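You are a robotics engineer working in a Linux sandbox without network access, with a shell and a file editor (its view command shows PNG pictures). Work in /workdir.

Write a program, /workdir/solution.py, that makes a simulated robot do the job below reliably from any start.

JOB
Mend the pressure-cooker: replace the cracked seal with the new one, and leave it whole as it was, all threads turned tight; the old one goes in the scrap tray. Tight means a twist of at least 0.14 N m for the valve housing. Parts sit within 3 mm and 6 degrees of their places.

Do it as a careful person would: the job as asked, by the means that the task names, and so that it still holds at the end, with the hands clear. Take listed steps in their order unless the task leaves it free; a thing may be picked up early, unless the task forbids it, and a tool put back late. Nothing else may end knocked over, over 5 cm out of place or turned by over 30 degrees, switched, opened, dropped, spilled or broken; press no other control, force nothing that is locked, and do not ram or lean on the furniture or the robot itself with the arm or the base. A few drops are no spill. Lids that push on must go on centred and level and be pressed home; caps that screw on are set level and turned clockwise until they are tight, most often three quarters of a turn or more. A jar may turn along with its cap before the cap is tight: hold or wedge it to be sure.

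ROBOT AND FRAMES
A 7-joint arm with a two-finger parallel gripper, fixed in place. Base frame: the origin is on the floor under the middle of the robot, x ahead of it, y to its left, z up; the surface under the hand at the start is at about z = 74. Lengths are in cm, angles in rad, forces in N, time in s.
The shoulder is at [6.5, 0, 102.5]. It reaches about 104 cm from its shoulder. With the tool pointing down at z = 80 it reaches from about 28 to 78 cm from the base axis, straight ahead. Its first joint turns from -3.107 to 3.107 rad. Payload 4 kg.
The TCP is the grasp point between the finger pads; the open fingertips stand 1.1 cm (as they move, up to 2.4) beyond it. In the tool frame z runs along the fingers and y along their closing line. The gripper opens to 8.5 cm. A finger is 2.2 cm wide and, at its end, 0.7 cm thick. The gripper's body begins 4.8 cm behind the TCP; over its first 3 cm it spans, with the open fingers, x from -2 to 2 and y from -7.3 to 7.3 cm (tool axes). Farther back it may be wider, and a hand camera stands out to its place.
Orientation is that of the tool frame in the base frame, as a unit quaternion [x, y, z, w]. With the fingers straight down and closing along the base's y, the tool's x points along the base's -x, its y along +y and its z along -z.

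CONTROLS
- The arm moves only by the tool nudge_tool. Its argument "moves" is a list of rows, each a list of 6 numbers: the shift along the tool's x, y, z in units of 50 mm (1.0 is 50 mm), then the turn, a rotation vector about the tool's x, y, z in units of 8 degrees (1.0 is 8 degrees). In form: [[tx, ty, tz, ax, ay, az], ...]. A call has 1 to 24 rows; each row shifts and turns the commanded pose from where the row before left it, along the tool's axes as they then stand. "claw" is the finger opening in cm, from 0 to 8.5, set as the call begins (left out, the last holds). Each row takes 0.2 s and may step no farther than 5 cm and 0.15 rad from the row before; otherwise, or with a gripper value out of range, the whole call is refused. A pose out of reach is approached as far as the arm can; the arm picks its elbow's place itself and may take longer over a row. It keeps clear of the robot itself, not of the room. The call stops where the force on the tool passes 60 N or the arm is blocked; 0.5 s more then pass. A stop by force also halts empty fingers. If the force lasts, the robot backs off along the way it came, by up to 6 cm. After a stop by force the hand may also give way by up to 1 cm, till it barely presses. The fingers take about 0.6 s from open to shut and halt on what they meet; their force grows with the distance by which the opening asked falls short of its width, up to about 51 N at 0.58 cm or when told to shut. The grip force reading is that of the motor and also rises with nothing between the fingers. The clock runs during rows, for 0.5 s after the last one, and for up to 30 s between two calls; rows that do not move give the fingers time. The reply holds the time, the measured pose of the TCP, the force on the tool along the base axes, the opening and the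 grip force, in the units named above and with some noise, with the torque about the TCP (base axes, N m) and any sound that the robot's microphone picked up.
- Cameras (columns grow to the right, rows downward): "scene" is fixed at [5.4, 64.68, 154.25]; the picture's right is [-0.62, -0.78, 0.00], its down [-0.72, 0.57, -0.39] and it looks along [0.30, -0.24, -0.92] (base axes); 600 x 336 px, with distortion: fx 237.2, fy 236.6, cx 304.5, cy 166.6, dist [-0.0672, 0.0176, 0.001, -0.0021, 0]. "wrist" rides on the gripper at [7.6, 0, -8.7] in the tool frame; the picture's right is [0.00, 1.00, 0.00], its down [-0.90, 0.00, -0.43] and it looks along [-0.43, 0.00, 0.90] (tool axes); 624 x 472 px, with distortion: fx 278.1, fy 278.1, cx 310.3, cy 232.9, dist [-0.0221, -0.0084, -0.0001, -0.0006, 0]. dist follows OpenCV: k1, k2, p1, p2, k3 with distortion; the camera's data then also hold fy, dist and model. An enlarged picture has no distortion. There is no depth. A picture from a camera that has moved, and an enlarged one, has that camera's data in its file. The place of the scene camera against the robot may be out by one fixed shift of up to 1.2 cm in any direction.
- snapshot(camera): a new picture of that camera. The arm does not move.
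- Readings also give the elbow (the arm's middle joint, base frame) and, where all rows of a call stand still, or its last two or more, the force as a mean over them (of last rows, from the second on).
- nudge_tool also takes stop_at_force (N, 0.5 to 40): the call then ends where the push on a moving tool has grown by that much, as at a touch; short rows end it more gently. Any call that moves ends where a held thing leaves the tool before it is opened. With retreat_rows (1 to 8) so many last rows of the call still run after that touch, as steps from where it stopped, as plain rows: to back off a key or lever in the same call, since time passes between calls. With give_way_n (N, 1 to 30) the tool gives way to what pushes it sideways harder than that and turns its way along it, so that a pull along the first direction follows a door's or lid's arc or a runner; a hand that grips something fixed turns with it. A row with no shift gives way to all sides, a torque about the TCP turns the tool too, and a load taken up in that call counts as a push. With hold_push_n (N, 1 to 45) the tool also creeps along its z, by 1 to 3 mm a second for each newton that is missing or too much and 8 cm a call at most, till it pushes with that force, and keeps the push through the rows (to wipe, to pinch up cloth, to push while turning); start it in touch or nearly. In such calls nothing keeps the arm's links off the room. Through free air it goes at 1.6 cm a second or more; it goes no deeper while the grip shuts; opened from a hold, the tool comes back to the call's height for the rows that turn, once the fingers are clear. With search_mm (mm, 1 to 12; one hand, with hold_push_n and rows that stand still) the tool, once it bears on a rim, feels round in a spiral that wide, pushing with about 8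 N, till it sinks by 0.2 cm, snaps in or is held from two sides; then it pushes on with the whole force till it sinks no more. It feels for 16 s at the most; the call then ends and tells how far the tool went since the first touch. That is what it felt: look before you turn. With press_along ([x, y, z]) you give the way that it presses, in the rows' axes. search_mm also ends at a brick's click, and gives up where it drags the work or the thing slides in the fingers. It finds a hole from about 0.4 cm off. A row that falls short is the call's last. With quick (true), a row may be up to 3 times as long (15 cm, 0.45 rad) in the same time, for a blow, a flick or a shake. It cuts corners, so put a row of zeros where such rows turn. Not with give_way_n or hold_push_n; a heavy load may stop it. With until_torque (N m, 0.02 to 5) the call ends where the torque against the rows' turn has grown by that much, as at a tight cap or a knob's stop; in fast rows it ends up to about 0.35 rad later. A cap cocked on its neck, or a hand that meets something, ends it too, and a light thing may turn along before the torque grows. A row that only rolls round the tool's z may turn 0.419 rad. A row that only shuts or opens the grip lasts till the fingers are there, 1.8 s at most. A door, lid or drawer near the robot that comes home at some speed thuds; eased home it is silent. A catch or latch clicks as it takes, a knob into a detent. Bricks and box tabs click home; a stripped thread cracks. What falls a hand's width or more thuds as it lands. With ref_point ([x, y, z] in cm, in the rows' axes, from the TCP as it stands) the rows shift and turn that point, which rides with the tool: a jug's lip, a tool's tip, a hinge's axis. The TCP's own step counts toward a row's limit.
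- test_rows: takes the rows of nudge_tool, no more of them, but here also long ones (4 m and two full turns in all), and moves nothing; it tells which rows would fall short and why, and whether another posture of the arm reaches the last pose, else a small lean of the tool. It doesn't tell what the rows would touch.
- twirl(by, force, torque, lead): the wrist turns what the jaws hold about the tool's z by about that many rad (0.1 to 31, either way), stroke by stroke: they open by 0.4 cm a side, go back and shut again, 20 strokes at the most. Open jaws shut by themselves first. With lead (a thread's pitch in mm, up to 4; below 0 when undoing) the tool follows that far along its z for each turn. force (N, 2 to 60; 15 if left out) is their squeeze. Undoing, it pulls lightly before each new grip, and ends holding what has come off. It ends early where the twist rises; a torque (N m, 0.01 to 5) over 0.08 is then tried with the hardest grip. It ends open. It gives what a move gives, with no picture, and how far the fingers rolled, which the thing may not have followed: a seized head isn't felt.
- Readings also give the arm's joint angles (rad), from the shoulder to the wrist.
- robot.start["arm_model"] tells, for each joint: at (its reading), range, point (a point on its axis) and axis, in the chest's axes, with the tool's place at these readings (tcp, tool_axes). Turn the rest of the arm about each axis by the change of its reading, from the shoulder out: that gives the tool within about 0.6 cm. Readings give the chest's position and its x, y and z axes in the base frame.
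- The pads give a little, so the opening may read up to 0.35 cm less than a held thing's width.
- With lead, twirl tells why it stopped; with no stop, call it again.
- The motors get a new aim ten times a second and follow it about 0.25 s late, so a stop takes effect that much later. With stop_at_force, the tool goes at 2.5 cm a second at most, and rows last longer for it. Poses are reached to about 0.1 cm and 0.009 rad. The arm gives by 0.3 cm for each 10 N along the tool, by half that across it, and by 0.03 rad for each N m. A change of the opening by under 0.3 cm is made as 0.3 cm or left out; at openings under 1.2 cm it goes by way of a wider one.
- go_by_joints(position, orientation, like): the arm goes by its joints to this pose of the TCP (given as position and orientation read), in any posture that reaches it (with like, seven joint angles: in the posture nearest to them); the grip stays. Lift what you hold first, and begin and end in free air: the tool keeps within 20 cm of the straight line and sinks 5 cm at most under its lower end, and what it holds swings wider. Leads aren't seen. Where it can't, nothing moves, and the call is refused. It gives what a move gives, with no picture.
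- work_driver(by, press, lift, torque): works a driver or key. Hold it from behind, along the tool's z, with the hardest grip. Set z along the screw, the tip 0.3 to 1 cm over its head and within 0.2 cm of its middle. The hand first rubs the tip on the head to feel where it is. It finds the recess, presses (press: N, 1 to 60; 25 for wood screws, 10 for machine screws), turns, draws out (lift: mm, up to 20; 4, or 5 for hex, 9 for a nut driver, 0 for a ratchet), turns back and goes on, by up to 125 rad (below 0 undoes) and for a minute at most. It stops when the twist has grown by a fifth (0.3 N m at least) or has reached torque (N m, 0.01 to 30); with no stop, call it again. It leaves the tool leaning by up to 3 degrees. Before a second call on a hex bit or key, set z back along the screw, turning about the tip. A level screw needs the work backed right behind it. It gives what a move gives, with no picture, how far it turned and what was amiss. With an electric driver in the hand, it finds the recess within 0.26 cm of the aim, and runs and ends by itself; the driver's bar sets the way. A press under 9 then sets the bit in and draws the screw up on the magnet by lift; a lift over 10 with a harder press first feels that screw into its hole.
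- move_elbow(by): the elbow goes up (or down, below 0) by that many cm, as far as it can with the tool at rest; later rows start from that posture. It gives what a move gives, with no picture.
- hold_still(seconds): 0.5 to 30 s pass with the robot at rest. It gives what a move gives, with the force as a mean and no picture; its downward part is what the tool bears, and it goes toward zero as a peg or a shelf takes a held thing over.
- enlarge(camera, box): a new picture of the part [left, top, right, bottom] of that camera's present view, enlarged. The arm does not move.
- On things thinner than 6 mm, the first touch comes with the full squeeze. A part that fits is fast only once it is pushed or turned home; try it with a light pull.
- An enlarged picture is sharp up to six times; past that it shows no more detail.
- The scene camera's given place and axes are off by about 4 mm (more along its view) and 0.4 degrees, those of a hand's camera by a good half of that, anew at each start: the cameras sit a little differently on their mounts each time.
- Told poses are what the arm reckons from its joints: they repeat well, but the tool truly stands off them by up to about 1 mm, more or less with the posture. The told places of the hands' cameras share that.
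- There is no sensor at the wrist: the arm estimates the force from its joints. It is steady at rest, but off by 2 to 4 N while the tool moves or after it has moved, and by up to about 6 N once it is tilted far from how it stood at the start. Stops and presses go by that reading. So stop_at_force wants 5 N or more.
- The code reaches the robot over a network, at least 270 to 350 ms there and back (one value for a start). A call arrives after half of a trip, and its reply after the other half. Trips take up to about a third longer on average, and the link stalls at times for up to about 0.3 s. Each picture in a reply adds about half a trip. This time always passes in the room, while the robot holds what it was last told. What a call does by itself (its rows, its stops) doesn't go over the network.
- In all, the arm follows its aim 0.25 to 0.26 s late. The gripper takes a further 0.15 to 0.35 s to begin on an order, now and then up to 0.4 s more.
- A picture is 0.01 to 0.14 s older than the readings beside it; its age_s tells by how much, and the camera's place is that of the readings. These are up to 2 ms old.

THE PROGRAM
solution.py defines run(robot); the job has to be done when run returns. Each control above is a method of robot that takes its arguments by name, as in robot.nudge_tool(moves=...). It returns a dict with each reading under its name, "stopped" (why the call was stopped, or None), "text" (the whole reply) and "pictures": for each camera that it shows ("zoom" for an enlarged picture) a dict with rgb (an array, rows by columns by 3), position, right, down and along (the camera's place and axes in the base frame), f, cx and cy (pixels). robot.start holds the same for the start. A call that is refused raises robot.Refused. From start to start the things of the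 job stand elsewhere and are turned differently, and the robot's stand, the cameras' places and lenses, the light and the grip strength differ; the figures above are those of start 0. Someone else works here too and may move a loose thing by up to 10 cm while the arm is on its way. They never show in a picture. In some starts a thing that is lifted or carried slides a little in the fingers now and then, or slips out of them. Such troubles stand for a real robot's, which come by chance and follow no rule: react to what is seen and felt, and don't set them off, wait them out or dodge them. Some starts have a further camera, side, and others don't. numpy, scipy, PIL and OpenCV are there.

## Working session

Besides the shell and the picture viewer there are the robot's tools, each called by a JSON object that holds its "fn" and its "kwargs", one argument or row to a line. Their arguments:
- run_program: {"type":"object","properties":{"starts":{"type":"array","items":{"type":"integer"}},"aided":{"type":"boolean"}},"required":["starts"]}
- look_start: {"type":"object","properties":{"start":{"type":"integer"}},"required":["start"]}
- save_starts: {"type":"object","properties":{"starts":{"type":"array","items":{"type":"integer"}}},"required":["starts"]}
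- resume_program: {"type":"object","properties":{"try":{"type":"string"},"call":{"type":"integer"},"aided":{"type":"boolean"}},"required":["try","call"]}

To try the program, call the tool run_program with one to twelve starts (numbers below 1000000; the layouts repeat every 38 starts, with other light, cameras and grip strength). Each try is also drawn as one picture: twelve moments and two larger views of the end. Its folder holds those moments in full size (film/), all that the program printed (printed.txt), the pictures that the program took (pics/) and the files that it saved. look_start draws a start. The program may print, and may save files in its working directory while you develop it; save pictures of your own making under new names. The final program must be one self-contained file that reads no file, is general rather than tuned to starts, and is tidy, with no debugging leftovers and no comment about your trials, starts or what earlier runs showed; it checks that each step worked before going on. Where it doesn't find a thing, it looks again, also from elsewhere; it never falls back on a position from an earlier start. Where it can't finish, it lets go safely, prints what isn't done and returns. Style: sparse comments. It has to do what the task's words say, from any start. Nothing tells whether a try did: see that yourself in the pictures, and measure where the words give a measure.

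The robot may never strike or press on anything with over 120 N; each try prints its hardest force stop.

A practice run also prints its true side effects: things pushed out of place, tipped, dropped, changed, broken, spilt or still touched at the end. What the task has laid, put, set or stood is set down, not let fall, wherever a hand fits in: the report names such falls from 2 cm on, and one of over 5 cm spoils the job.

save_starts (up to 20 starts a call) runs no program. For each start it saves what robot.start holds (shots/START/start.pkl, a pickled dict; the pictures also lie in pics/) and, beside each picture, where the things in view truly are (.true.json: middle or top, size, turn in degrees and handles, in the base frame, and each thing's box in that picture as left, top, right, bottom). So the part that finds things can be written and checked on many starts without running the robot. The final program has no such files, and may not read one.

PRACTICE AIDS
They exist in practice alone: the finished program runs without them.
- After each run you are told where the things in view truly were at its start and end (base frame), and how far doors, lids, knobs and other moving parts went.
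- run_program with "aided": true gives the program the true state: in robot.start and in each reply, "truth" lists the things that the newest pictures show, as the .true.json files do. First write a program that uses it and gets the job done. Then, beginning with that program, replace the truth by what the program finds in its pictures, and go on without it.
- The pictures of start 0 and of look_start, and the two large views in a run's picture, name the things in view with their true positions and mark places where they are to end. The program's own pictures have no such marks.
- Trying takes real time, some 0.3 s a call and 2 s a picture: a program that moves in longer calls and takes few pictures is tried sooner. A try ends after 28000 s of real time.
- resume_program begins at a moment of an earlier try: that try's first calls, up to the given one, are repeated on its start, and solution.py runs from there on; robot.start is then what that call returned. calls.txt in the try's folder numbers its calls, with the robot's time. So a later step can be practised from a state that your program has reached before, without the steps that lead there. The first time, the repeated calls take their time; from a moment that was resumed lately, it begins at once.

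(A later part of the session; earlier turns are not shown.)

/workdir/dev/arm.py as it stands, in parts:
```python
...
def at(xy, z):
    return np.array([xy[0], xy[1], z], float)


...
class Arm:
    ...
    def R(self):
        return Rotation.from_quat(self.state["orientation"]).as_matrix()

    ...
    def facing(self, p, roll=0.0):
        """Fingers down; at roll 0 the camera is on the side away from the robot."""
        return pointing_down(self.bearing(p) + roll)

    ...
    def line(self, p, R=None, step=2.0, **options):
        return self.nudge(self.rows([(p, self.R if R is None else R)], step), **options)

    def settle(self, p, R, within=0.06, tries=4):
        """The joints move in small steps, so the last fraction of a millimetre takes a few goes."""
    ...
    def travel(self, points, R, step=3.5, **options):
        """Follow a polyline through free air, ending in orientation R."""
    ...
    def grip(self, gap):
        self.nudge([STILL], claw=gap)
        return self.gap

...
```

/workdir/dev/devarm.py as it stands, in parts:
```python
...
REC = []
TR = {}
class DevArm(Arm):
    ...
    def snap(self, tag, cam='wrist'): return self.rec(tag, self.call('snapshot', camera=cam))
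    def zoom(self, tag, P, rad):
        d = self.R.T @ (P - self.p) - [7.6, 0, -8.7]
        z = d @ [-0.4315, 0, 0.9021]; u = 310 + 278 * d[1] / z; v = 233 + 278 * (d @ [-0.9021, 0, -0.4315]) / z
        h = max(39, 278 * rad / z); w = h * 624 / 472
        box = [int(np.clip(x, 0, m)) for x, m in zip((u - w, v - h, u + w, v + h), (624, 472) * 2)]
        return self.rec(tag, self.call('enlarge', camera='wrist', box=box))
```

```bash
cd /workdir; ls dev runs; cat dev/arm.py
```

```text
dev:
aid1.py
arm.py
devarm.py
e1.py
e10.py
e2.py
e3.py
e4.py
e5.py
e6.py
e7.py
e8.py
e9.py
lg.sh
lib0.py
m.png
maps.py
mk.sh
mont.py
rec.py
scenes0.png
scenes12.png
scenes24.png
scenes36.png
summ.py
util.py

runs:
003_start34
004_start0
005_start0
006_start0
007_start0
008_start0
009_start0
010_start0
011_start0
012_start0
013_start0
014_start1
014_start2
015_start1
016_start1
import cv2
import numpy as np
from scipy import ndimage, optimize
from scipy.spatial.transform import Rotation

UP = np.array([0.0, 0.0, 1.0])
TABLE = 74.0
WRIST = 30.95      # last bending joint to TCP
STRETCH = 72.3     # comfortable shoulder-to-wrist distance
STILL = [0.0] * 6


class Trouble(Exception):
    """A step did not work; the state has to be looked at again."""


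def unit(v):
    return np.asarray(v, float) / np.linalg.norm(v)


def wrap(angle):
    return (angle + np.pi) % (2 * np.pi) - np.pi


def at(xy, z):
    return np.array([xy[0], xy[1], z], float)


def heading(angle):
    return np.array([np.cos(angle), np.sin(angle), 0.0])


def turn_by(rotvec):
    return Rotation.from_rotvec(rotvec).as_matrix()


def swing(a, b):
    """Rotation vector of the shortest turn from direction a to direction b."""
    axis = np.cross(a, b)
    sine = np.linalg.norm(axis)
    return axis * np.arctan2(sine, a @ b) / max(sine, 1e-9)


def pointing_down(yaw):
    return np.column_stack([heading(yaw), heading(yaw - np.pi / 2), -UP])


def tip_reach(gap):
    """How far the fingertips stand beyond the TCP at this opening."""
    return np.sqrt(5.715 ** 2 - (gap / 2 - 0.52) ** 2) - 3.3


class Arm:
    def __init__(self, robot):
        self.robot = robot
        self.state = robot.start
        self.shoulder = np.array(robot.start["chest position"]) + [6.0, 0.0, 0.0]

    def call(self, control, **args):
        reply = getattr(self.robot, control)(**args)
        if "position" in reply:
            self.state = reply
        return reply

    @property
    def p(self):
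        return np.array(self.state["position"], float)

    @property
    def R(self):
        return Rotation.from_quat(self.state["orientation"]).as_matrix()

    @property
    def gap(self):
        return self.state["finger_gap"]

    @property
    def joints(self):
        return np.array(self.state["joint angles"])

    def bearing(self, p):
        return np.arctan2(p[1] - self.shoulder[1], p[0] - self.shoulder[0])

    def radius(self, p):
        return np.hypot(p[1] - self.shoulder[1], p[0] - self.shoulder[0])

    def stretch(self, p, R):
        return np.linalg.norm(p - WRIST * R[:, 2] - self.shoulder)

    def lean_out(self, p, R, limit=STRETCH):
        """R, leaned away from the robot as far as reaching p demands."""
        axis = heading(self.bearing(p) - np.pi / 2)
        for lean in np.arange(0, 1.1, 0.004):
            leaned = turn_by(axis * lean) @ R
            if self.stretch(p, leaned) <= limit:
                break
        return leaned

    def facing(self, p, roll=0.0):
        """Fingers down; at roll 0 the camera is on the side away from the robot."""
        return pointing_down(self.bearing(p) + roll)

    def split(self, p, R):
        tilt = swing(-UP, R[:, 2])
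        x = turn_by(-tilt) @ R[:, 0]
        return tilt, wrap(np.arctan2(x[1], x[0]) - self.bearing(p))

    def roll_now(self):
        j = self.joints
        guess = j[6] - 0.5 * j[2]
        return guess + wrap(self.split(self.p, self.R)[1] - guess)

    def rows(self, poses, step):
        rows, p0, R0 = [], self.p, self.R
        for p1, R1 in poses:
            turn = Rotation.from_matrix(R0.T @ R1).as_rotvec()
            n = int(max(np.linalg.norm(p1 - p0) / step, np.linalg.norm(turn) / 0.145)) + 1
            for i in range(n):
                shift = (R0 @ turn_by(turn * i / n)).T @ (p1 - p0) / n
                rows.append([float(v) for v in (*shift / 5, *turn / n / np.radians(8))])
            p0, R0 = p1, R1
        return rows

    def nudge(self, rows, **options):
        for i in range(0, len(rows), 24):
            reply = self.call("nudge_tool", moves=rows[i:i + 24], **options)
            if reply["stopped"] or "out of reach" in reply["text"]:
                break
        return reply

    def line(self, p, R=None, step=2.0, **options):
        return self.nudge(self.rows([(p, self.R if R is None else R)], step), **options)

    def settle(self, p, R, within=0.06, tries=4):
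        """The joints move in small steps, so the last fraction of a millimetre takes a few goes."""
        for _ in range(tries):
            miss = p - self.p
            tilt = np.linalg.norm(swing(self.R[:, 2], R[:, 2]))
            if np.hypot(*miss[:2]) < within and abs(miss[2]) < 2 * within and tilt < 0.008:
                return
            gain = 1.0 if np.linalg.norm(miss) > 0.2 else 0.6
            self.line(self.p + gain * miss, R if tilt > 0.004 else self.R, step=1.0)

    def travel(self, points, R, step=3.5, **options):
        """Follow a polyline through free air, ending in orientation R."""
        points = np.array([self.p, *points])
        run = np.r_[0, np.cumsum(np.linalg.norm(np.diff(points, axis=0), axis=1) + 1e-6)]
        (tilt0, _), roll0 = self.split(self.p, self.R), self.roll_now()
        tilt1, roll1 = self.split(points[-1], R)
        limit = max(STRETCH, self.stretch(self.p, self.R), self.stretch(points[-1], R)) + 0.02
        sweep = abs(roll1 - roll0) + np.linalg.norm(tilt1 - tilt0)
        n = int(max(run[-1] / step, sweep / 0.13) * 1.05) + 1
        poses = []
        for s in np.linspace(0, 1, n + 1)[1:]:
            p = np.array([np.interp(s * run[-1], run, c) for c in points.T])
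            between = turn_by(tilt0 + s * (tilt1 - tilt0)) @ self.facing(p, roll0 + s * (roll1 - roll0))
            poses.append((p, self.lean_out(p, between, limit)))
        reply = self.nudge(self.rows(poses, 4.8), **options)
        if reply["stopped"] or np.linalg.norm(self.p - points[-1]) > 1.5:
            raise Trouble("the arm did not arrive")

    def grip(self, gap):
        self.nudge([STILL], claw=gap)
        return self.gap

    def load(self):
        """Force and torque on the tool at rest."""
        reply = self.nudge([STILL] * 3)
        return np.array(reply["mean force"]), np.array(reply["ft_torque"])

    def roll(self, angle, rate=0.24, lead=0.0, **options):
        """Turn about the tool's z (clockwise from above if positive), following a thread's lead."""
        n = int(abs(angle) / rate) + 1
        turn = [0.0] * 5 + [float(angle / n / np.radians(8))]
        rows = [turn] * n
        if lead:
            rows.insert(n // 2, [0.0, 0.0, float(lead * angle / (2 * np.pi) / 5), 0.0, 0.0, 0.0])
        return self.nudge(rows, **options)
```

```bash
cd /workdir; cat dev/devarm.py dev/aid1.py dev/mk.sh dev/rec.py dev/util.py; cat dev/e10.py
```

```text
import pickle
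REC = []
TR = {}
class DevArm(Arm):
    def call(self, control, **args):
        r = Arm.call(self, control, **args)
        for t in r.get('truth', []) or []: TR[t['name']] = dict(t, t=self.state['clock'])
        if 'position' in r:
            std = ('joints allow','stopped','mean force','clock','position','orientation','wrist_force','ft_torque','finger_gap','grasp_force','joint angles','elbow','chest position','chest axes')
            extra = [l[:110] for l in r['text'].split('\n') if not l.startswith(std)]
            a = {k: v for k, v in args.items() if k != 'moves'}
            print(f"  t={r['clock']} {control[:5]}{len(args.get('moves',[]))} {a} p={r['position']} F={r['wrist_force']} Tz={r['ft_torque'][2]} gap={r['finger_gap']} g={r['grasp_force']} j={np.round(r['joint angles'],2).tolist()} {(r['stopped'] or '')[:60]} {extra or ''}")
        return r
    def rec(self, tag, r):
        name, pic = list(r['pictures'].items())[0]
        q = dict(pic); q['rgb'] = cv2.imencode('.png', pic['rgb'])[1]
        REC.append(dict(tag=tag, cam=name, pic=q, p=self.p, R=self.R, gap=self.gap, truth=r.get('truth'), all=dict(TR), t=self.state['clock']))
        return pic
    def snap(self, tag, cam='wrist'): return self.rec(tag, self.call('snapshot', camera=cam))
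    def zoom(self, tag, P, rad):
        d = self.R.T @ (P - self.p) - [7.6, 0, -8.7]
        z = d @ [-0.4315, 0, 0.9021]; u = 310 + 278 * d[1] / z; v = 233 + 278 * (d @ [-0.9021, 0, -0.4315]) / z
        h = max(39, 278 * rad / z); w = h * 624 / 472
        box = [int(np.clip(x, 0, m)) for x, m in zip((u - w, v - h, u + w, v + h), (624, 472) * 2)]
        return self.rec(tag, self.call('enlarge', camera='wrist', box=box))

import pickle
REC = []
TR = {}
class DevArm(Arm):
    def call(self, control, **args):
        r = Arm.call(self, control, **args)
        for t in r.get('truth', []) or []: TR[t['name']] = dict(t, t=self.state['clock'])
        if 'position' in r:
            std = ('joints allow','stopped','mean force','clock','position','orientation','wrist_force','ft_torque','finger_gap','grasp_force','joint angles','elbow','chest position','chest axes')
            extra = [l[:110] for l in r['text'].split('\n') if not l.startswith(std)]
            a = {k: v for k, v in args.items() if k != 'moves'}
            print(f"  t={r['clock']} {control[:5]}{len(args.get('moves',[]))} {a} p={r['position']} F={r['wrist_force']} Tz={r['ft_torque'][2]} gap={r['finger_gap']} g={r['grasp_force']} j={np.round(r['joint angles'],2).tolist()} {(r['stopped'] or '')[:60]} {extra or ''}")
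        return r
    def rec(self, tag, r):
        name, pic = list(r['pictures'].items())[0]
        q = dict(pic); q['rgb'] = cv2.imencode('.png', pic['rgb'])[1]
        REC.append(dict(tag=tag, cam=name, pic=q, p=self.p, R=self.R, gap=self.gap, truth=r.get('truth'), all=dict(TR), t=self.state['clock']))
        return pic
    def snap(self, tag, cam='wrist'): return self.rec(tag, self.call('snapshot', camera=cam))
    def zoom(self, tag, P, rad):
        d = self.R.T @ (P - self.p) - [7.6, 0, -8.7]
        z = d @ [-0.4315, 0, 0.9021]; u = 310 + 278 * d[1] / z; v = 233 + 278 * (d @ [-0.9021, 0, -0.4315]) / z
        h = max(39, 278 * rad / z); w = h * 624 / 472
        box = [int(np.clip(x, 0, m)) for x, m in zip((u - w, v - h, u + w, v + h), (624, 472) * 2)]
        return self.rec(tag, self.call('enlarge', camera='wrist', box=box))

def project(pic,P):
    d=np.asarray(P,float)-pic['position']; z=d@pic['along']; z=np.maximum(z,1e-3)
    x=d@pic['right']/z; y=d@pic['down']/z
    if 'dist' in pic:
        k1,k2,p1,p2,k3=pic['dist']; r2=np.minimum(x*x+y*y,4); s=1+r2*(k1+r2*(k2+r2*k3))
        x,y=x*s+2*p1*x*y+p2*(r2+2*x*x), y*s+p1*(r2+2*y*y)+2*p2*x*y
    return np.stack([pic['cx']+pic['f']*x,pic['cy']+pic.get('fy',pic['f'])*y],-1)

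def parking(a, pics, H, others):
    X, Y = np.meshgrid(np.arange(-40, 100.), np.arange(-100, 100.), indexing='ij')
    free = np.zeros(X.shape, bool)
    for pic in pics:
        uv = project(pic, np.stack([X, Y, 0 * X + 74], -1)).astype(np.float32)
        hsv = cv2.cvtColor(cv2.remap(cv2.blur(pic['rgb'], (3, 3)), uv[..., 0], uv[..., 1], cv2.INTER_LINEAR), cv2.COLOR_RGB2HSV)
        free |= (hsv[..., 0] > 55) & (hsv[..., 0] < 92) & (hsv[..., 1] > 45) & (hsv[..., 2] > 35)
    room = ndimage.distance_transform_edt(free)
    r = np.hypot(X - 6, Y); dH = np.hypot(X - H[0], Y - H[1]); spots = []
    for k in range(3):
        cost = dH + 10 * np.maximum(0, 9 - room) + 10 * np.maximum(0, 21 - dH) + 10 * np.maximum(0, r - 66) + 10 * np.maximum(0, 38 - r)
        for o in others + spots: cost += 10 * np.maximum(0, 10 - np.hypot(X - o[0], Y - o[1]))
        i = np.unravel_index(cost.argmin(), cost.shape); spots.append(np.array([X[i], Y[i], 0]))
    return spots

H_ = {'steam hood': 5.3, 'valve housing': 4.0, 'valve plunger': 4.1, 'cracked seal': 0.9, 'new seal': 0.9}
HOME = {'steam hood': 86.5, 'valve housing': 87.1, 'valve plunger': 89.0, 'cracked seal': 88.1, 'new seal': 88.1}
GZ = {'steam hood': 3.6, 'valve housing': 3.1, 'valve plunger': 4.0, 'cracked seal': 2.52, 'new seal': 2.52}
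OPEN = {'steam hood': 8, 'valve housing': 6, 'valve plunger': 3, 'cracked seal': 4.2, 'new seal': 4.2}
SHUT = {'new seal': 2.2}
RAD = {'steam hood': 4.2, 'valve housing': 3.2, 'valve plunger': 2.8, 'cracked seal': 2.2, 'new seal': 2.2}

def job(a):
    for t in a.robot.start['truth']: TR[t['name']] = t
    def C(n): return np.array(TR[n].get('centre', TR[n].get('top')), float)
    def say(tag, *names):
        print('##', tag, a.state['clock'], [(n, TR[n].get('centre', TR[n].get('top')), TR[n].get('tilt'), TR[n].get('yaw'), TR[n].get('t')) for n in names if n in TR])
    def hop(p, R, z=98.5, **k):
        q = a.p; pts = [at(q, max(q[2], z)), at(p, max(p[2], z)), p]
        if np.hypot(*(q - p)[:2]) < 8: pts = [p]
        a.travel(pts, R, **k)
    H = C('steam hood')
    mid = (H * 2 + C('cooker scrap')) / 3; b = a.bearing(mid)
    S = at(a.shoulder + 52 * heading(b), 114)
    a.travel([at(a.p, 114), S], turn_by(heading(b - np.pi / 2) * 0.25) @ a.facing(S))
    pics = [a.snap('survey'), a.snap('survey', 'scene')]
    H = C('steam hood'); say('survey', *TR)
    spots = dict(zip(['valve plunger', 'valve housing', 'steam hood'], parking(a, pics, H, [C('new seal')])))
    print(spots)
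    p = at(H, 102); a.travel([at(H, 108), p], a.lean_out(p, a.facing(H))); a.snap('valve high')
    for roll, z in ((-1.9, 96), (1.9, 96), (0, 96)):
        H = C('steam hood'); a.travel([at(H, z)], a.facing(H, roll)); a.load(); a.snap('calib'); a.zoom('calib', at(H, 90.5), 4.2)
    say('calib', 'steam hood', 'pressure cooker')
    def inhand(n, tag):
        a.zoom(tag + ' ' + n, a.p + a.R[:, 2] * (GZ[n] - H_[n] * 0.7), RAD[n])
        off = a.R.T @ (C(n) - a.p) if n in TR else None
        print('## INHAND', tag, n, a.state['clock'], None if off is None else np.round(off, 2), TR.get(n, {}).get('tilt'), 'gap', a.gap, 'seen', TR.get(n, {}).get('t'))
        if a.state['grasp_force'] < 2.5 or a.gap < 0.3:
            a.call('hold_still', seconds=3); a.snap('lost'); a.snap('lost', 'scene'); say('LOST ' + n, *TR)
            raise Trouble('lost ' + n)
        return off
    def set_down(n, P, floor=74.0):
        p = at(P, floor + GZ[n] + 1.5); R = a.lean_out(p, a.facing(p))
        hop(p, R); inhand(n, 'carried')
        a.line(at(P, floor + GZ[n] - 0.8), step=0.3, stop_at_force=6); a.grip(OPEN[n] if n != 'cracked seal' else 3.6)
        p = at(P, floor + H_[n] + 6); a.travel([p], a.lean_out(p, R)); a.zoom('parked ' + n, at(P, floor + H_[n] / 2), RAD[n] + 1); say('parked', n)
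    def valve(n):
        nonlocal H
        hop(at(H, 96), a.facing(H), claw=OPEN[n]); a.snap('valve ' + n); a.zoom('valve ' + n, at(H, HOME[n] + H_[n] * 0.6), RAD[n] + 0.5); H = C(n); say('valve', n, 'pressure cooker')
        p = at(H, HOME[n] + GZ[n]); a.line(p, a.facing(H)); a.settle(p, a.facing(H))
    def pick(n):
        for k in range(3):
            P = C(n); p = at(P, 74 + H_[n] + 7); hop(p, a.lean_out(p, a.facing(p)), claw=OPEN[n]); a.snap('pick ' + n); say('pick', n)
            if np.linalg.norm(C(n) - P) < 1: break
            print('## MOVED', n, P, C(n))
        a.zoom('pick ' + n, C(n), RAD[n] + 1)
        p = at(C(n), 74 + GZ[n]); R = a.lean_out(p, a.facing(p), 73); a.line(p, R); a.settle(p, R); a.grip(SHUT.get(n, 0))
        a.line(p + 3 * UP); inhand(n, 'lifted')
    def offer(n, clear):
        R = a.facing(H); p = at(H, clear + GZ[n]); hop(p, R, z=max(p[2], 96)); a.settle(p, R)
        a.snap('offer ' + n); off = inhand(n, 'offer'); say('offer', 'pressure cooker', 'valve plunger')
        shift = R @ off; shift[2] = 0
        if np.linalg.norm(shift) > 0.12: p = p - shift; a.settle(p, R)
        return p, R
    def back(n):
        a.line(at(H, 96), a.facing(H)); a.snap('fitted ' + n); a.zoom('fitted ' + n, at(H, HOME[n] + H_[n] * 0.6), RAD[n] + 0.5); say('fitted', n, 'pressure cooker')

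    n = 'steam hood'; valve(n); a.grip(0); a.zoom('gripped ' + n, at(H, 90.5), 4.2)
    for k in range(9):
        r = a.nudge([[0, 0, -0.04, 0, 0, 0], STILL])
        if 'pop' in r['text']: break
    print('## hood pull', k)
    a.line(at(H, 97.3), step=1.5); inhand(n, 'lifted'); set_down(n, spots[n])
    n = 'valve housing'; valve(n)
    for k in range(8):
        a.roll(a.roll_now() + 2.3); z = min(a.p[2], 90.7); a.settle(at(H, z), a.facing(H, a.roll_now())); a.grip(0)
        a.roll(-4.6, lead=0.2)
        if k >= 3:
            r = a.line(a.p + 1.2 * UP, step=0.2, stop_at_force=7)
            if not r['stopped']: break
        a.grip(5.2)
    print('## strokes', k + 1)
    a.line(at(H, 96.8), step=1.5); a.roll(a.roll_now()); inhand(n, 'lifted'); set_down(n, spots[n])
    n = 'valve plunger'; valve(n); a.grip(0); a.line(a.p + 2.5 * UP, step=1); inhand(n, 'lifted'); set_down(n, spots[n])
    n = 'cracked seal'; valve(n); a.grip(0)
    for k in range(6): a.nudge([[0, 0, -0.06, 0, 0, 0], STILL])
    a.line(at(H, 95), step=1); inhand(n, 'lifted'); a.zoom('bare', at(H, 88.7), 2.7); a.snap('bare'); a.snap('tray', 'scene')
    T = C('cooker scrap'); p = at(T, 90); hop(p, a.lean_out(p, a.facing(p))); a.snap('tray'); say('tray', 'cooker scrap'); inhand(n, 'carried')
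    set_down(n, C('cooker scrap'), 74.4)
    n = 'new seal'; pick(n); p, R = offer(n, 92.5); a.zoom('bare', at(H, 88.7), 2.7)
    a.line(at(p, 92.7)); a.line(at(p, 90.3), step=0.25, stop_at_force=8); a.zoom('on ' + n, at(H, 89.5), 2.2); a.grip(4); a.line(at(H, 93.5)); a.zoom('perched ' + n, at(H, 89.5), 2.2); say('perched', n)
    a.settle(at(H, 93.2), R); a.grip(1.5)
    a.line(at(H, 90.4), step=0.2, stop_at_force=25); a.load(); back(n)
    n = 'valve plunger'; pick(n); p, R = offer(n, 91.5); a.line(at(p, 92.4), step=0.3, stop_at_force=6); a.grip(3); back(n)
    n = 'valve housing'; pick(n); p, R = offer(n, 93.7); a.line(at(p, 90.2), step=0.4, stop_at_force=7); a.zoom('on ' + n, at(H, 91), 3.2); say('on', n)
    for k in range(8):
        a.grip(5.2); a.roll(a.roll_now() - 2.3); a.settle(at(H, 90.4), a.facing(H, a.roll_now())); a.grip(0); a.load()
        r = a.roll(4.6, rate=0.24 if k < 3 else 0.12, lead=0.2, until_torque=0.35); a.load()
        a.zoom('screw', at(H, 91), 3.2); say('screw', n, 'pressure cooker')
        if r['stopped'] and k > 2: break
    a.grip(6); a.line(at(H, 96)); a.roll(a.roll_now()); H = C(n); back(n)
    n = 'steam hood'; pick(n); p, R = offer(n, 93.6); a.line(at(p, 89.8), step=0.4, stop_at_force=7); say('on')
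    for k in range(9):
        r = a.nudge([[0, 0, 0.04, 0, 0, 0], STILL])
        if 'click' in r['text'] or r['wrist_force'][2] > 45: break
    a.grip(8); back(n)

def run(robot):
    a = DevArm(robot)
    try: job(a)
    except Trouble as e: print('## TROUBLE', e)
    finally: pickle.dump(REC, open('rec.pkl', 'wb'))
    print('\n' * 1500)
#!/bin/bash
cd /workdir/dev; cat "$@" > /workdir/solution.py
import pickle, cv2, numpy as np, sys
from mont import mont
def recs(run):
    R=pickle.load(open(f'/workdir/runs/{run}/rec.pkl','rb'))
    for r in R: r['pic']['rgb']=cv2.imdecode(r['pic']['rgb'],1)
    return R
if __name__=='__main__':
    ims=[]
    for run in sys.argv[3].split(','):
        for r in recs(run):
            if any(r['tag'].startswith(t.split(':')[0]) and r['cam']==(t.split(':')+['zoom'])[1] for t in sys.argv[4:]):
                im=r['pic']['rgb'][:,:,::-1].copy(); cv2.putText(im,f"{run[9:]} {r['tag']} {r['t']}",(4,24),0,0.8,(0,255,255),2); ims.append(im)
    mont(ims,cols=int(sys.argv[1]),w=int(sys.argv[2]))
import pickle, json, glob, numpy as np, cv2
def load(s):
    d=pickle.load(open(f'/workdir/shots/{s}/start.pkl','rb')); th={}
    for f in glob.glob(f'/workdir/shots/{s}/pics/*.true.json'):
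        for t in json.load(open(f))['things']: th[t['name']]=t
    return d,th
def loadpic(f):
    f=f.replace('.png','').replace('.json','')
    p=json.load(open(f+'.json'))
    for k in ('position','right','down','along'): p[k]=np.array(p[k],float)
    p['rgb']=cv2.imread(f+'.png')[:,:,::-1].copy(); return p
def project(pic,P):
    d=np.asarray(P,float)-pic['position']; z=d@pic['along']; z=np.maximum(z,1e-3)
    x=d@pic['right']/z; y=d@pic['down']/z
    if 'dist' in pic:
        k1,k2,p1,p2,k3=pic['dist']; r2=np.minimum(x*x+y*y,4); s=1+r2*(k1+r2*(k2+r2*k3))
        x,y=x*s+2*p1*x*y+p2*(r2+2*x*x), y*s+p1*(r2+2*y*y)+2*p2*x*y
    return np.stack([pic['cx']+pic['f']*x,pic['cy']+pic.get('fy',pic['f'])*y],-1)
def run(robot):
    a = DevArm(robot); np.set_printoptions(precision=2, suppress=True)
    H = np.array([46.32, 55.57, 0]); R = a.facing(H)
    def st():
        a.call('snapshot', camera='wrist'); t = TR['new seal']; return t['centre'][2], t['tilt']
    def insert(xy):
        a.settle(at(xy, 92.3), R, 0.04, 6); e = R.T @ (a.p - at(H, 92.3))
        r = a.line(at(xy, 89.9), step=0.2, stop_at_force=22)
        z, g, f = a.p[2], a.gap, a.state['grasp_force']; s1 = st(); a.grip(4); a.line(at(H, 93.3)); s = st()
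        print('## ins e', e[:2], 'z', z, 'gap', g, f, 'stopped', bool(r['stopped']), 'held', s1, 'free', s)
        if s[0] > 88.65:
            a.grip(1.5); a.line(at(H, 90.3), step=0.2, stop_at_force=22); z = a.p[2]; a.line(at(H, 93.3), claw=1.5); s = st(); print('##   press', z, s)
        for roll in (1.57, 0):
            if s[0] > 88.65:
                a.grip(4.5); a.travel([at(H, 93.3)], a.facing(H, roll)); a.settle(at(H, s[0] + 1.9), a.facing(H, roll)); a.grip(2.0); s1 = st()
                a.line(at(H, 89.9), step=0.2, stop_at_force=22); a.grip(4); a.line(at(H, 93.3)); s = st(); print('##   regrip', roll, s1, s)
        a.travel([at(H, 93.3)], R, claw=4)
        return s[0] < 88.65 and s[0] > 88
    insert(H - R[:, 0] * 0.08)
    for c in (2.1, 1.95):
        for d in [(0, 0), (0.08, 0), (-0.08, 0), (0, 0.1), (0.16, 0), (-0.16, 0.1)]:
            a.settle(at(H, 90.6), R, 0.04, 6); xy = a.p; a.grip(c); a.line(at(xy, 94), step=0.5)
            print('## claw', c, d, 'gap', a.gap, a.state['grasp_force'], 'grip at', (R.T @ (xy - H))[:2], st())
            if not insert(xy + R[:, 0] * d[0] + R[:, 1] * d[1]): print('\n'*1500); return
    print('\n'*1500)
```

```bash
cd /workdir/dev; cat mont.py; python3 rec.py 4 480 014_start1,014_start2 "offer new" "on new" "bare" "perched" "fitted new" "valve cracked"; cat lg.sh
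```

```text
import cv2,glob,sys,numpy as np,os
def mont(fs,out='/workdir/dev/m.png',cols=3,w=600):
    ims=[]
    for f in fs:
        im=cv2.imread(f) if isinstance(f,str) else f
        im=cv2.resize(im,(w,int(im.shape[0]*w/im.shape[1])),interpolation=cv2.INTER_AREA if im.shape[1]>w else cv2.INTER_CUBIC)
        if isinstance(f,str): cv2.putText(im,os.path.basename(f)[:-4],(4,16),0,0.55,(0,255,255),1)
        ims.append(im)
    h=max(i.shape[0] for i in ims)
    ims=[np.pad(i,((0,h-i.shape[0]),(0,0),(0,0))) for i in ims]
    while len(ims)%cols: ims.append(np.zeros_like(ims[0]))
    cv2.imwrite(out,np.vstack([np.hstack(ims[i:i+cols]) for i in range(0,len(ims),cols)]))
if __name__=='__main__':
    cols=int(sys.argv[1]); w=int(sys.argv[2]); mont(sys.argv[3:],cols=cols,w=w)
#!/bin/bash
# lg.sh run t0 t1
awk -v a=$2 -v b=$3 '/^  t=/{split($1,x,"="); t=x[2]} t>=a && t<=b && NF' /workdir/runs/$1/printed.txt | sed 's/ j=\[[^]]*\]//; s/stop_at_force/saf/; s/the force on the tool changed.*/F/; s/, /,/g' | cut -c1-${4:-170}
```

View /workdir/dev/m.png

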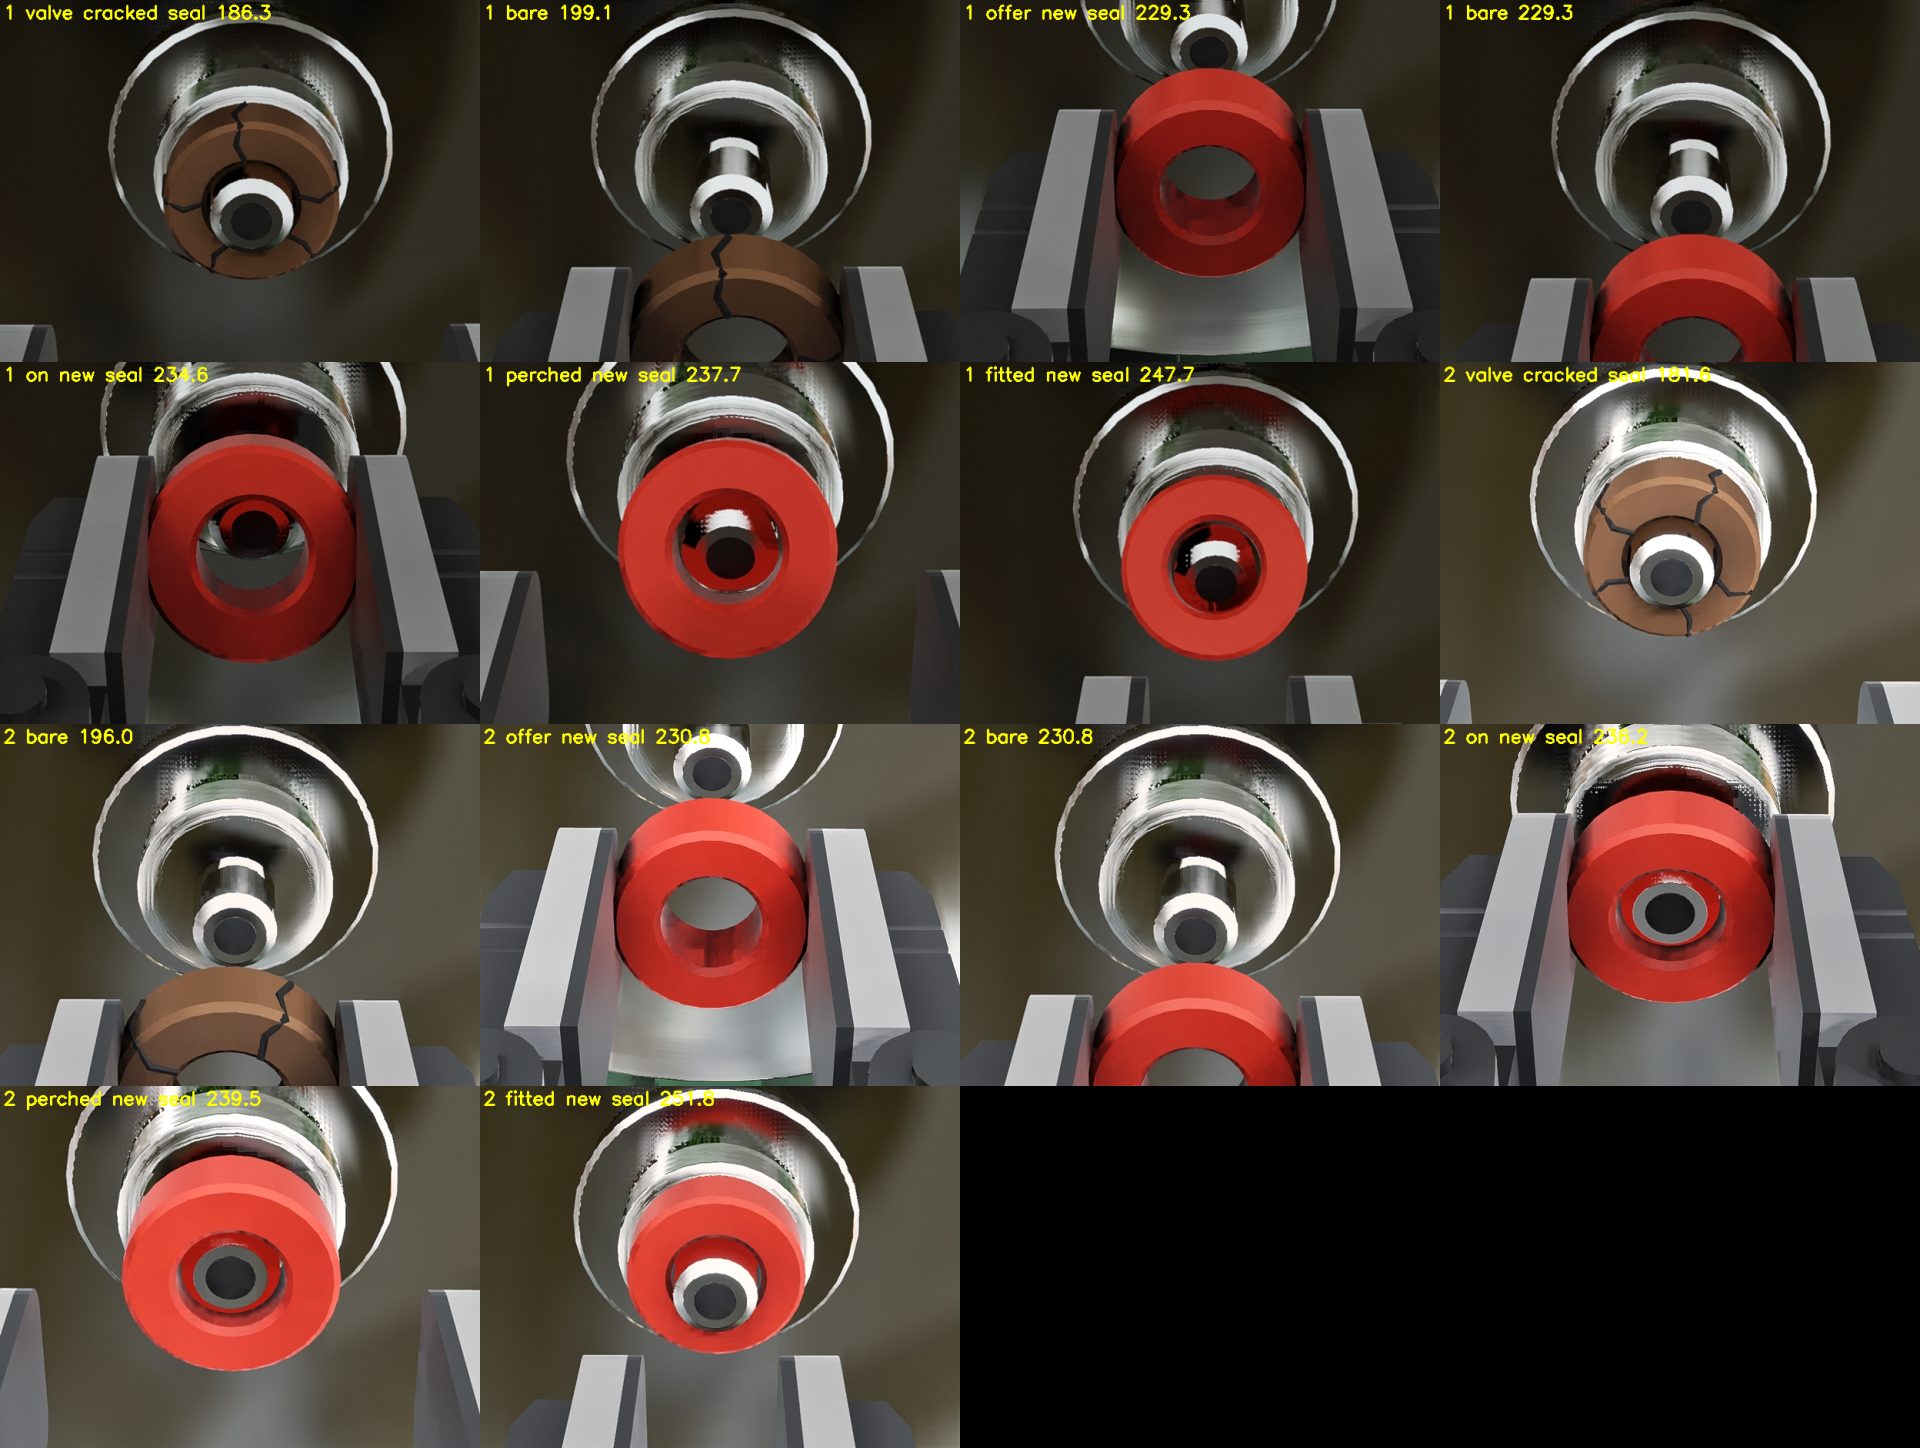

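```bash
cd /workdir; dev/lg.sh 014_start1 184 200 | cut -c1-150; echo; dev/lg.sh 014_start1 226 240; echo;  dev/lg.sh 014_start2 228 242; grep '^##' runs/015_start1/printed.txt runs/016_start1/printed.txt | cut -c1-220
```

```text
  t=186.3 nudge12 {'claw': 4.2} p=[46.23,55.5,95.92] F=[0.4,-0.8,-0.9] Tz=-0.05 gap=4.21 g=0.0  
## valve 186.3 [('cracked seal',[46.3,55.5,88.6],0,131.0,186.3),('pressure cooker',[43.0,59.2,81.7],0,131.0,186.3)]
  t=188.6 nudge3 {} p=[46.27,55.48,90.64] F=[-0.8,-0.8,-1.4] Tz=-0.11 gap=4.21 g=0.0  
  t=190.5 nudge1 {'claw': 0} p=[46.3,55.46,90.64] F=[-0.5,-0.7,-1.6] Tz=-0.15 gap=2.52 g=37.8  
  t=191.7 nudge2 {} p=[46.3,55.46,90.64] F=[-0.4,-0.4,-7.8] Tz=-0.13 gap=2.52 g=38.2  
  t=192.9 nudge2 {} p=[46.3,55.49,90.91] F=[-1.6,-1.0,-10.6] Tz=-0.22 gap=2.52 g=38.0  
  t=194.1 nudge2 {} p=[46.35,55.54,91.86] F=[-0.5,-1.4,-4.8] Tz=-0.32 gap=2.52 g=37.5  
  t=195.4 nudge2 {} p=[46.32,55.52,92.12] F=[-0.5,-0.7,-0.7] Tz=-0.22 gap=2.52 g=37.2  
  t=196.6 nudge2 {} p=[46.33,55.52,92.41] F=[-0.1,-0.4,-0.4] Tz=-0.18 gap=2.52 g=37.7  
  t=197.7 nudge2 {} p=[46.32,55.51,92.71] F=[-0.1,-1.0,-0.2] Tz=-0.27 gap=2.52 g=38.0  
  t=199.1 nudge3 {} p=[46.35,55.46,94.65] F=[-0.6,-0.4,-0.8] Tz=-0.13 gap=2.52 g=37.9  
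## INHAND lifted cracked seal 199.1 [-0.   -0.07  2.05] 0 gap 2.52 seen 199.1

  t=226.9 nudge2 {} p=[46.26,55.56,95.14] F=[-0.1,-0.2,-0.3] Tz=-0.07 gap=2.32 g=3.7  
  t=228.1 nudge2 {} p=[46.3,55.46,94.97] F=[-0.8,-1.1,-0.1] Tz=-0.08 gap=2.32 g=4.0  
  t=229.3 nudge2 {} p=[46.35,55.52,95.03] F=[-0.4,-1.0,0.3] Tz=0.0 gap=2.32 g=3.9  
## INHAND offer new seal 229.3 [ 0.1  -0.01  2.03] 1 gap 2.32 seen 229.3
## offer 229.3 [('pressure cooker',[43.0,59.2,81.8],0,131.0,229.3),('valve plunger',[25.9,49.9,76.0],0,147.0,229.3)]
  t=231.9 nudge2 {} p=[46.25,55.5,92.77] F=[-0.8,-1.0,-0.1] Tz=-0.11 gap=2.32 g=4.1  
  t=234.6 nudge10 {'saf': 8} p=[46.34,55.53,91.14] F=[-0.5,0.4,-6.4] Tz=-0.16 gap=2.49 g=10.7 stopped in row 9: F
  t=236.5 nudge1 {'claw': 4} p=[46.26,55.5,91.51] F=[-0.5,-1.4,-1.4] Tz=-0.18 gap=4.0 g=0.1  
  t=237.7 nudge1 {} p=[46.3,55.52,93.47] F=[0.6,-0.9,0.3] Tz=-0.14 gap=4.0 g=0.0  
## perched 237.7 [('new seal',[46.3,55.6,89.5],24,-88.0,237.7)]
  t=239.4 nudge2 {} p=[46.31,55.51,93.22] F=[0.1,-0.6,0.4] Tz=-0.18 gap=4.0 g=0.1  

  t=228.4 nudge2 {} p=[27.33,-62.13,94.97] F=[1.8,1.4,0.8] Tz=-0.01 gap=2.31 g=3.8  
  t=229.7 nudge2 {} p=[27.44,-62.07,95.05] F=[1.1,-0.3,-0.1] Tz=-0.05 gap=2.31 g=3.7  
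  t=230.8 nudge2 {} p=[27.36,-62.18,95.06] F=[1.0,0.2,0.0] Tz=-0.08 gap=2.31 g=3.4  
## INHAND offer new seal 230.8 [0.   0.07 2.06] 0 gap 2.31 seen 230.8
## offer 230.8 [('pressure cooker',[31.7,-64.6,81.8],0,-30.0,230.8),('valve plunger',[42.0,-46.9,76.0],0,-12.0,230.8)]
  t=233.4 nudge2 {} p=[27.44,-62.07,92.68] F=[0.6,-1.0,0.1] Tz=0.05 gap=2.31 g=4.0  
  t=236.2 nudge10 {'saf': 8} p=[27.42,-62.21,91.25] F=[2.1,-2.8,-1.3] Tz=0.07 gap=2.49 g=8.9 stopped in row 10: F
  t=238.3 nudge1 {'claw': 4} p=[27.39,-62.06,91.35] F=[1.2,-1.6,-0.5] Tz=0.07 gap=4.05 g=0.1  
  t=239.5 nudge2 {} p=[27.41,-62.15,93.57] F=[1.2,-0.8,-1.6] Tz=-0.02 gap=4.05 g=0.0  
## perched 239.5 [('new seal',[27.4,-62.2,89.3],1,109.0,239.5)]
  t=241.2 nudge2 {} p=[27.4,-62.05,93.11] F=[0.4,-1.6,-0.6] Tz=-0.04 gap=4.05 g=0.0  
runs/016_start1/printed.txt:## ins e [-0.07  0.02] z 90.88 gap 2.44 12.4 stopped False held (89.5, 30) free (89.5, 30)
runs/016_start1/printed.txt:##   press 92.67 (89.4, 35)
runs/016_start1/printed.txt:##   regrip 1.57 (89.4, 50) (89.3, 51)
runs/016_start1/printed.txt:##   regrip 0 (89.4, 51) (89.3, 51)
runs/016_start1/printed.txt:## claw 2.1 (0, 0) gap 2.44 17.9 grip at [-0.02 -0.01] (92.7, 51)
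runs/016_start1/printed.txt:## ins e [0.01 0.  ] z 90.58 gap 2.44 18.0 stopped False held (89.3, 51) free (89.3, 51)
runs/016_start1/printed.txt:##   press 92.66 (89.3, 51)
runs/016_start1/printed.txt:##   regrip 1.57 (89.4, 52) (89.4, 53)
runs/016_start1/printed.txt:##   regrip 0 (89.4, 53) (89.4, 52)
```

```bash
cd /workdir/dev; cat > e11.py <<'EOF'
def run(robot):
    a = DevArm(robot); np.set_printoptions(precision=2, suppress=True)
    H = np.array([46.30, 55.50, 0]); R = a.facing(H)
    def st(tag):
        r = a.zoom(tag, at(H, 89.5), 2.2); t = TR['new seal']; return t['centre'], t['tilt']
    def level():
        P = np.array([52.0, 35.0, 0])
        a.travel([at(H, 97), at(P, 97), at(P, 78)], a.facing(P)); a.line(at(P, 76.6), step=0.3, stop_at_force=6); a.grip(4); a.line(at(P, 80)); a.snap('x')
        C = np.array(TR['new seal']['centre']); print('## relaid', TR['new seal'])
        a.line(at(C, 76.5)); a.settle(at(C, 76.5), a.facing(C), 0.04, 6); a.grip(2.2); a.travel([at(P, 97), at(H, 97), at(H, 94)], R)
    try:
      for zin, d in [(91.9, (0, 0)), (91.9, (0.1, 0)), (91.9, (-0.1, 0)), (91.9, (0, 0.1)), (91.9, (0.2, 0)), (91.9, (-0.2, 0)), (91.9, (0, -0.2)), (92.15, (0, 0)), (92.15, (0.12, 0)), (92.15, (-0.12, 0))]:
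        xy = H + R[:, 0] * d[0] + R[:, 1] * d[1]
        a.settle(at(xy, 92.4), R, 0.04, 6); s0 = st('above'); a.settle(at(xy, zin), R, 0.04, 3); e = R.T @ (a.p - at(H, zin)); s1 = st('in')
        a.grip(3.4); s = st('free')
        print('## try', zin, d, 'e', e, 'above', s0, 'in', s1, 'free', s)
        if s[0][2] < 88 or s[0][2] > 90.5: break
        a.settle(at(H, s[0][2] + 2.07), R, 0.04, 6); a.grip(2.2 if s[1] < 6 else 2.1); a.line(at(a.p, 93.5), step=0.5)
        if s[1] >= 6: level()
    finally: pickle.dump(REC, open('rec.pkl', 'wb'))
    print('\n'*1500)
EOF
./mk.sh arm.py devarm.py e11.py
```

```text
(no output)
```

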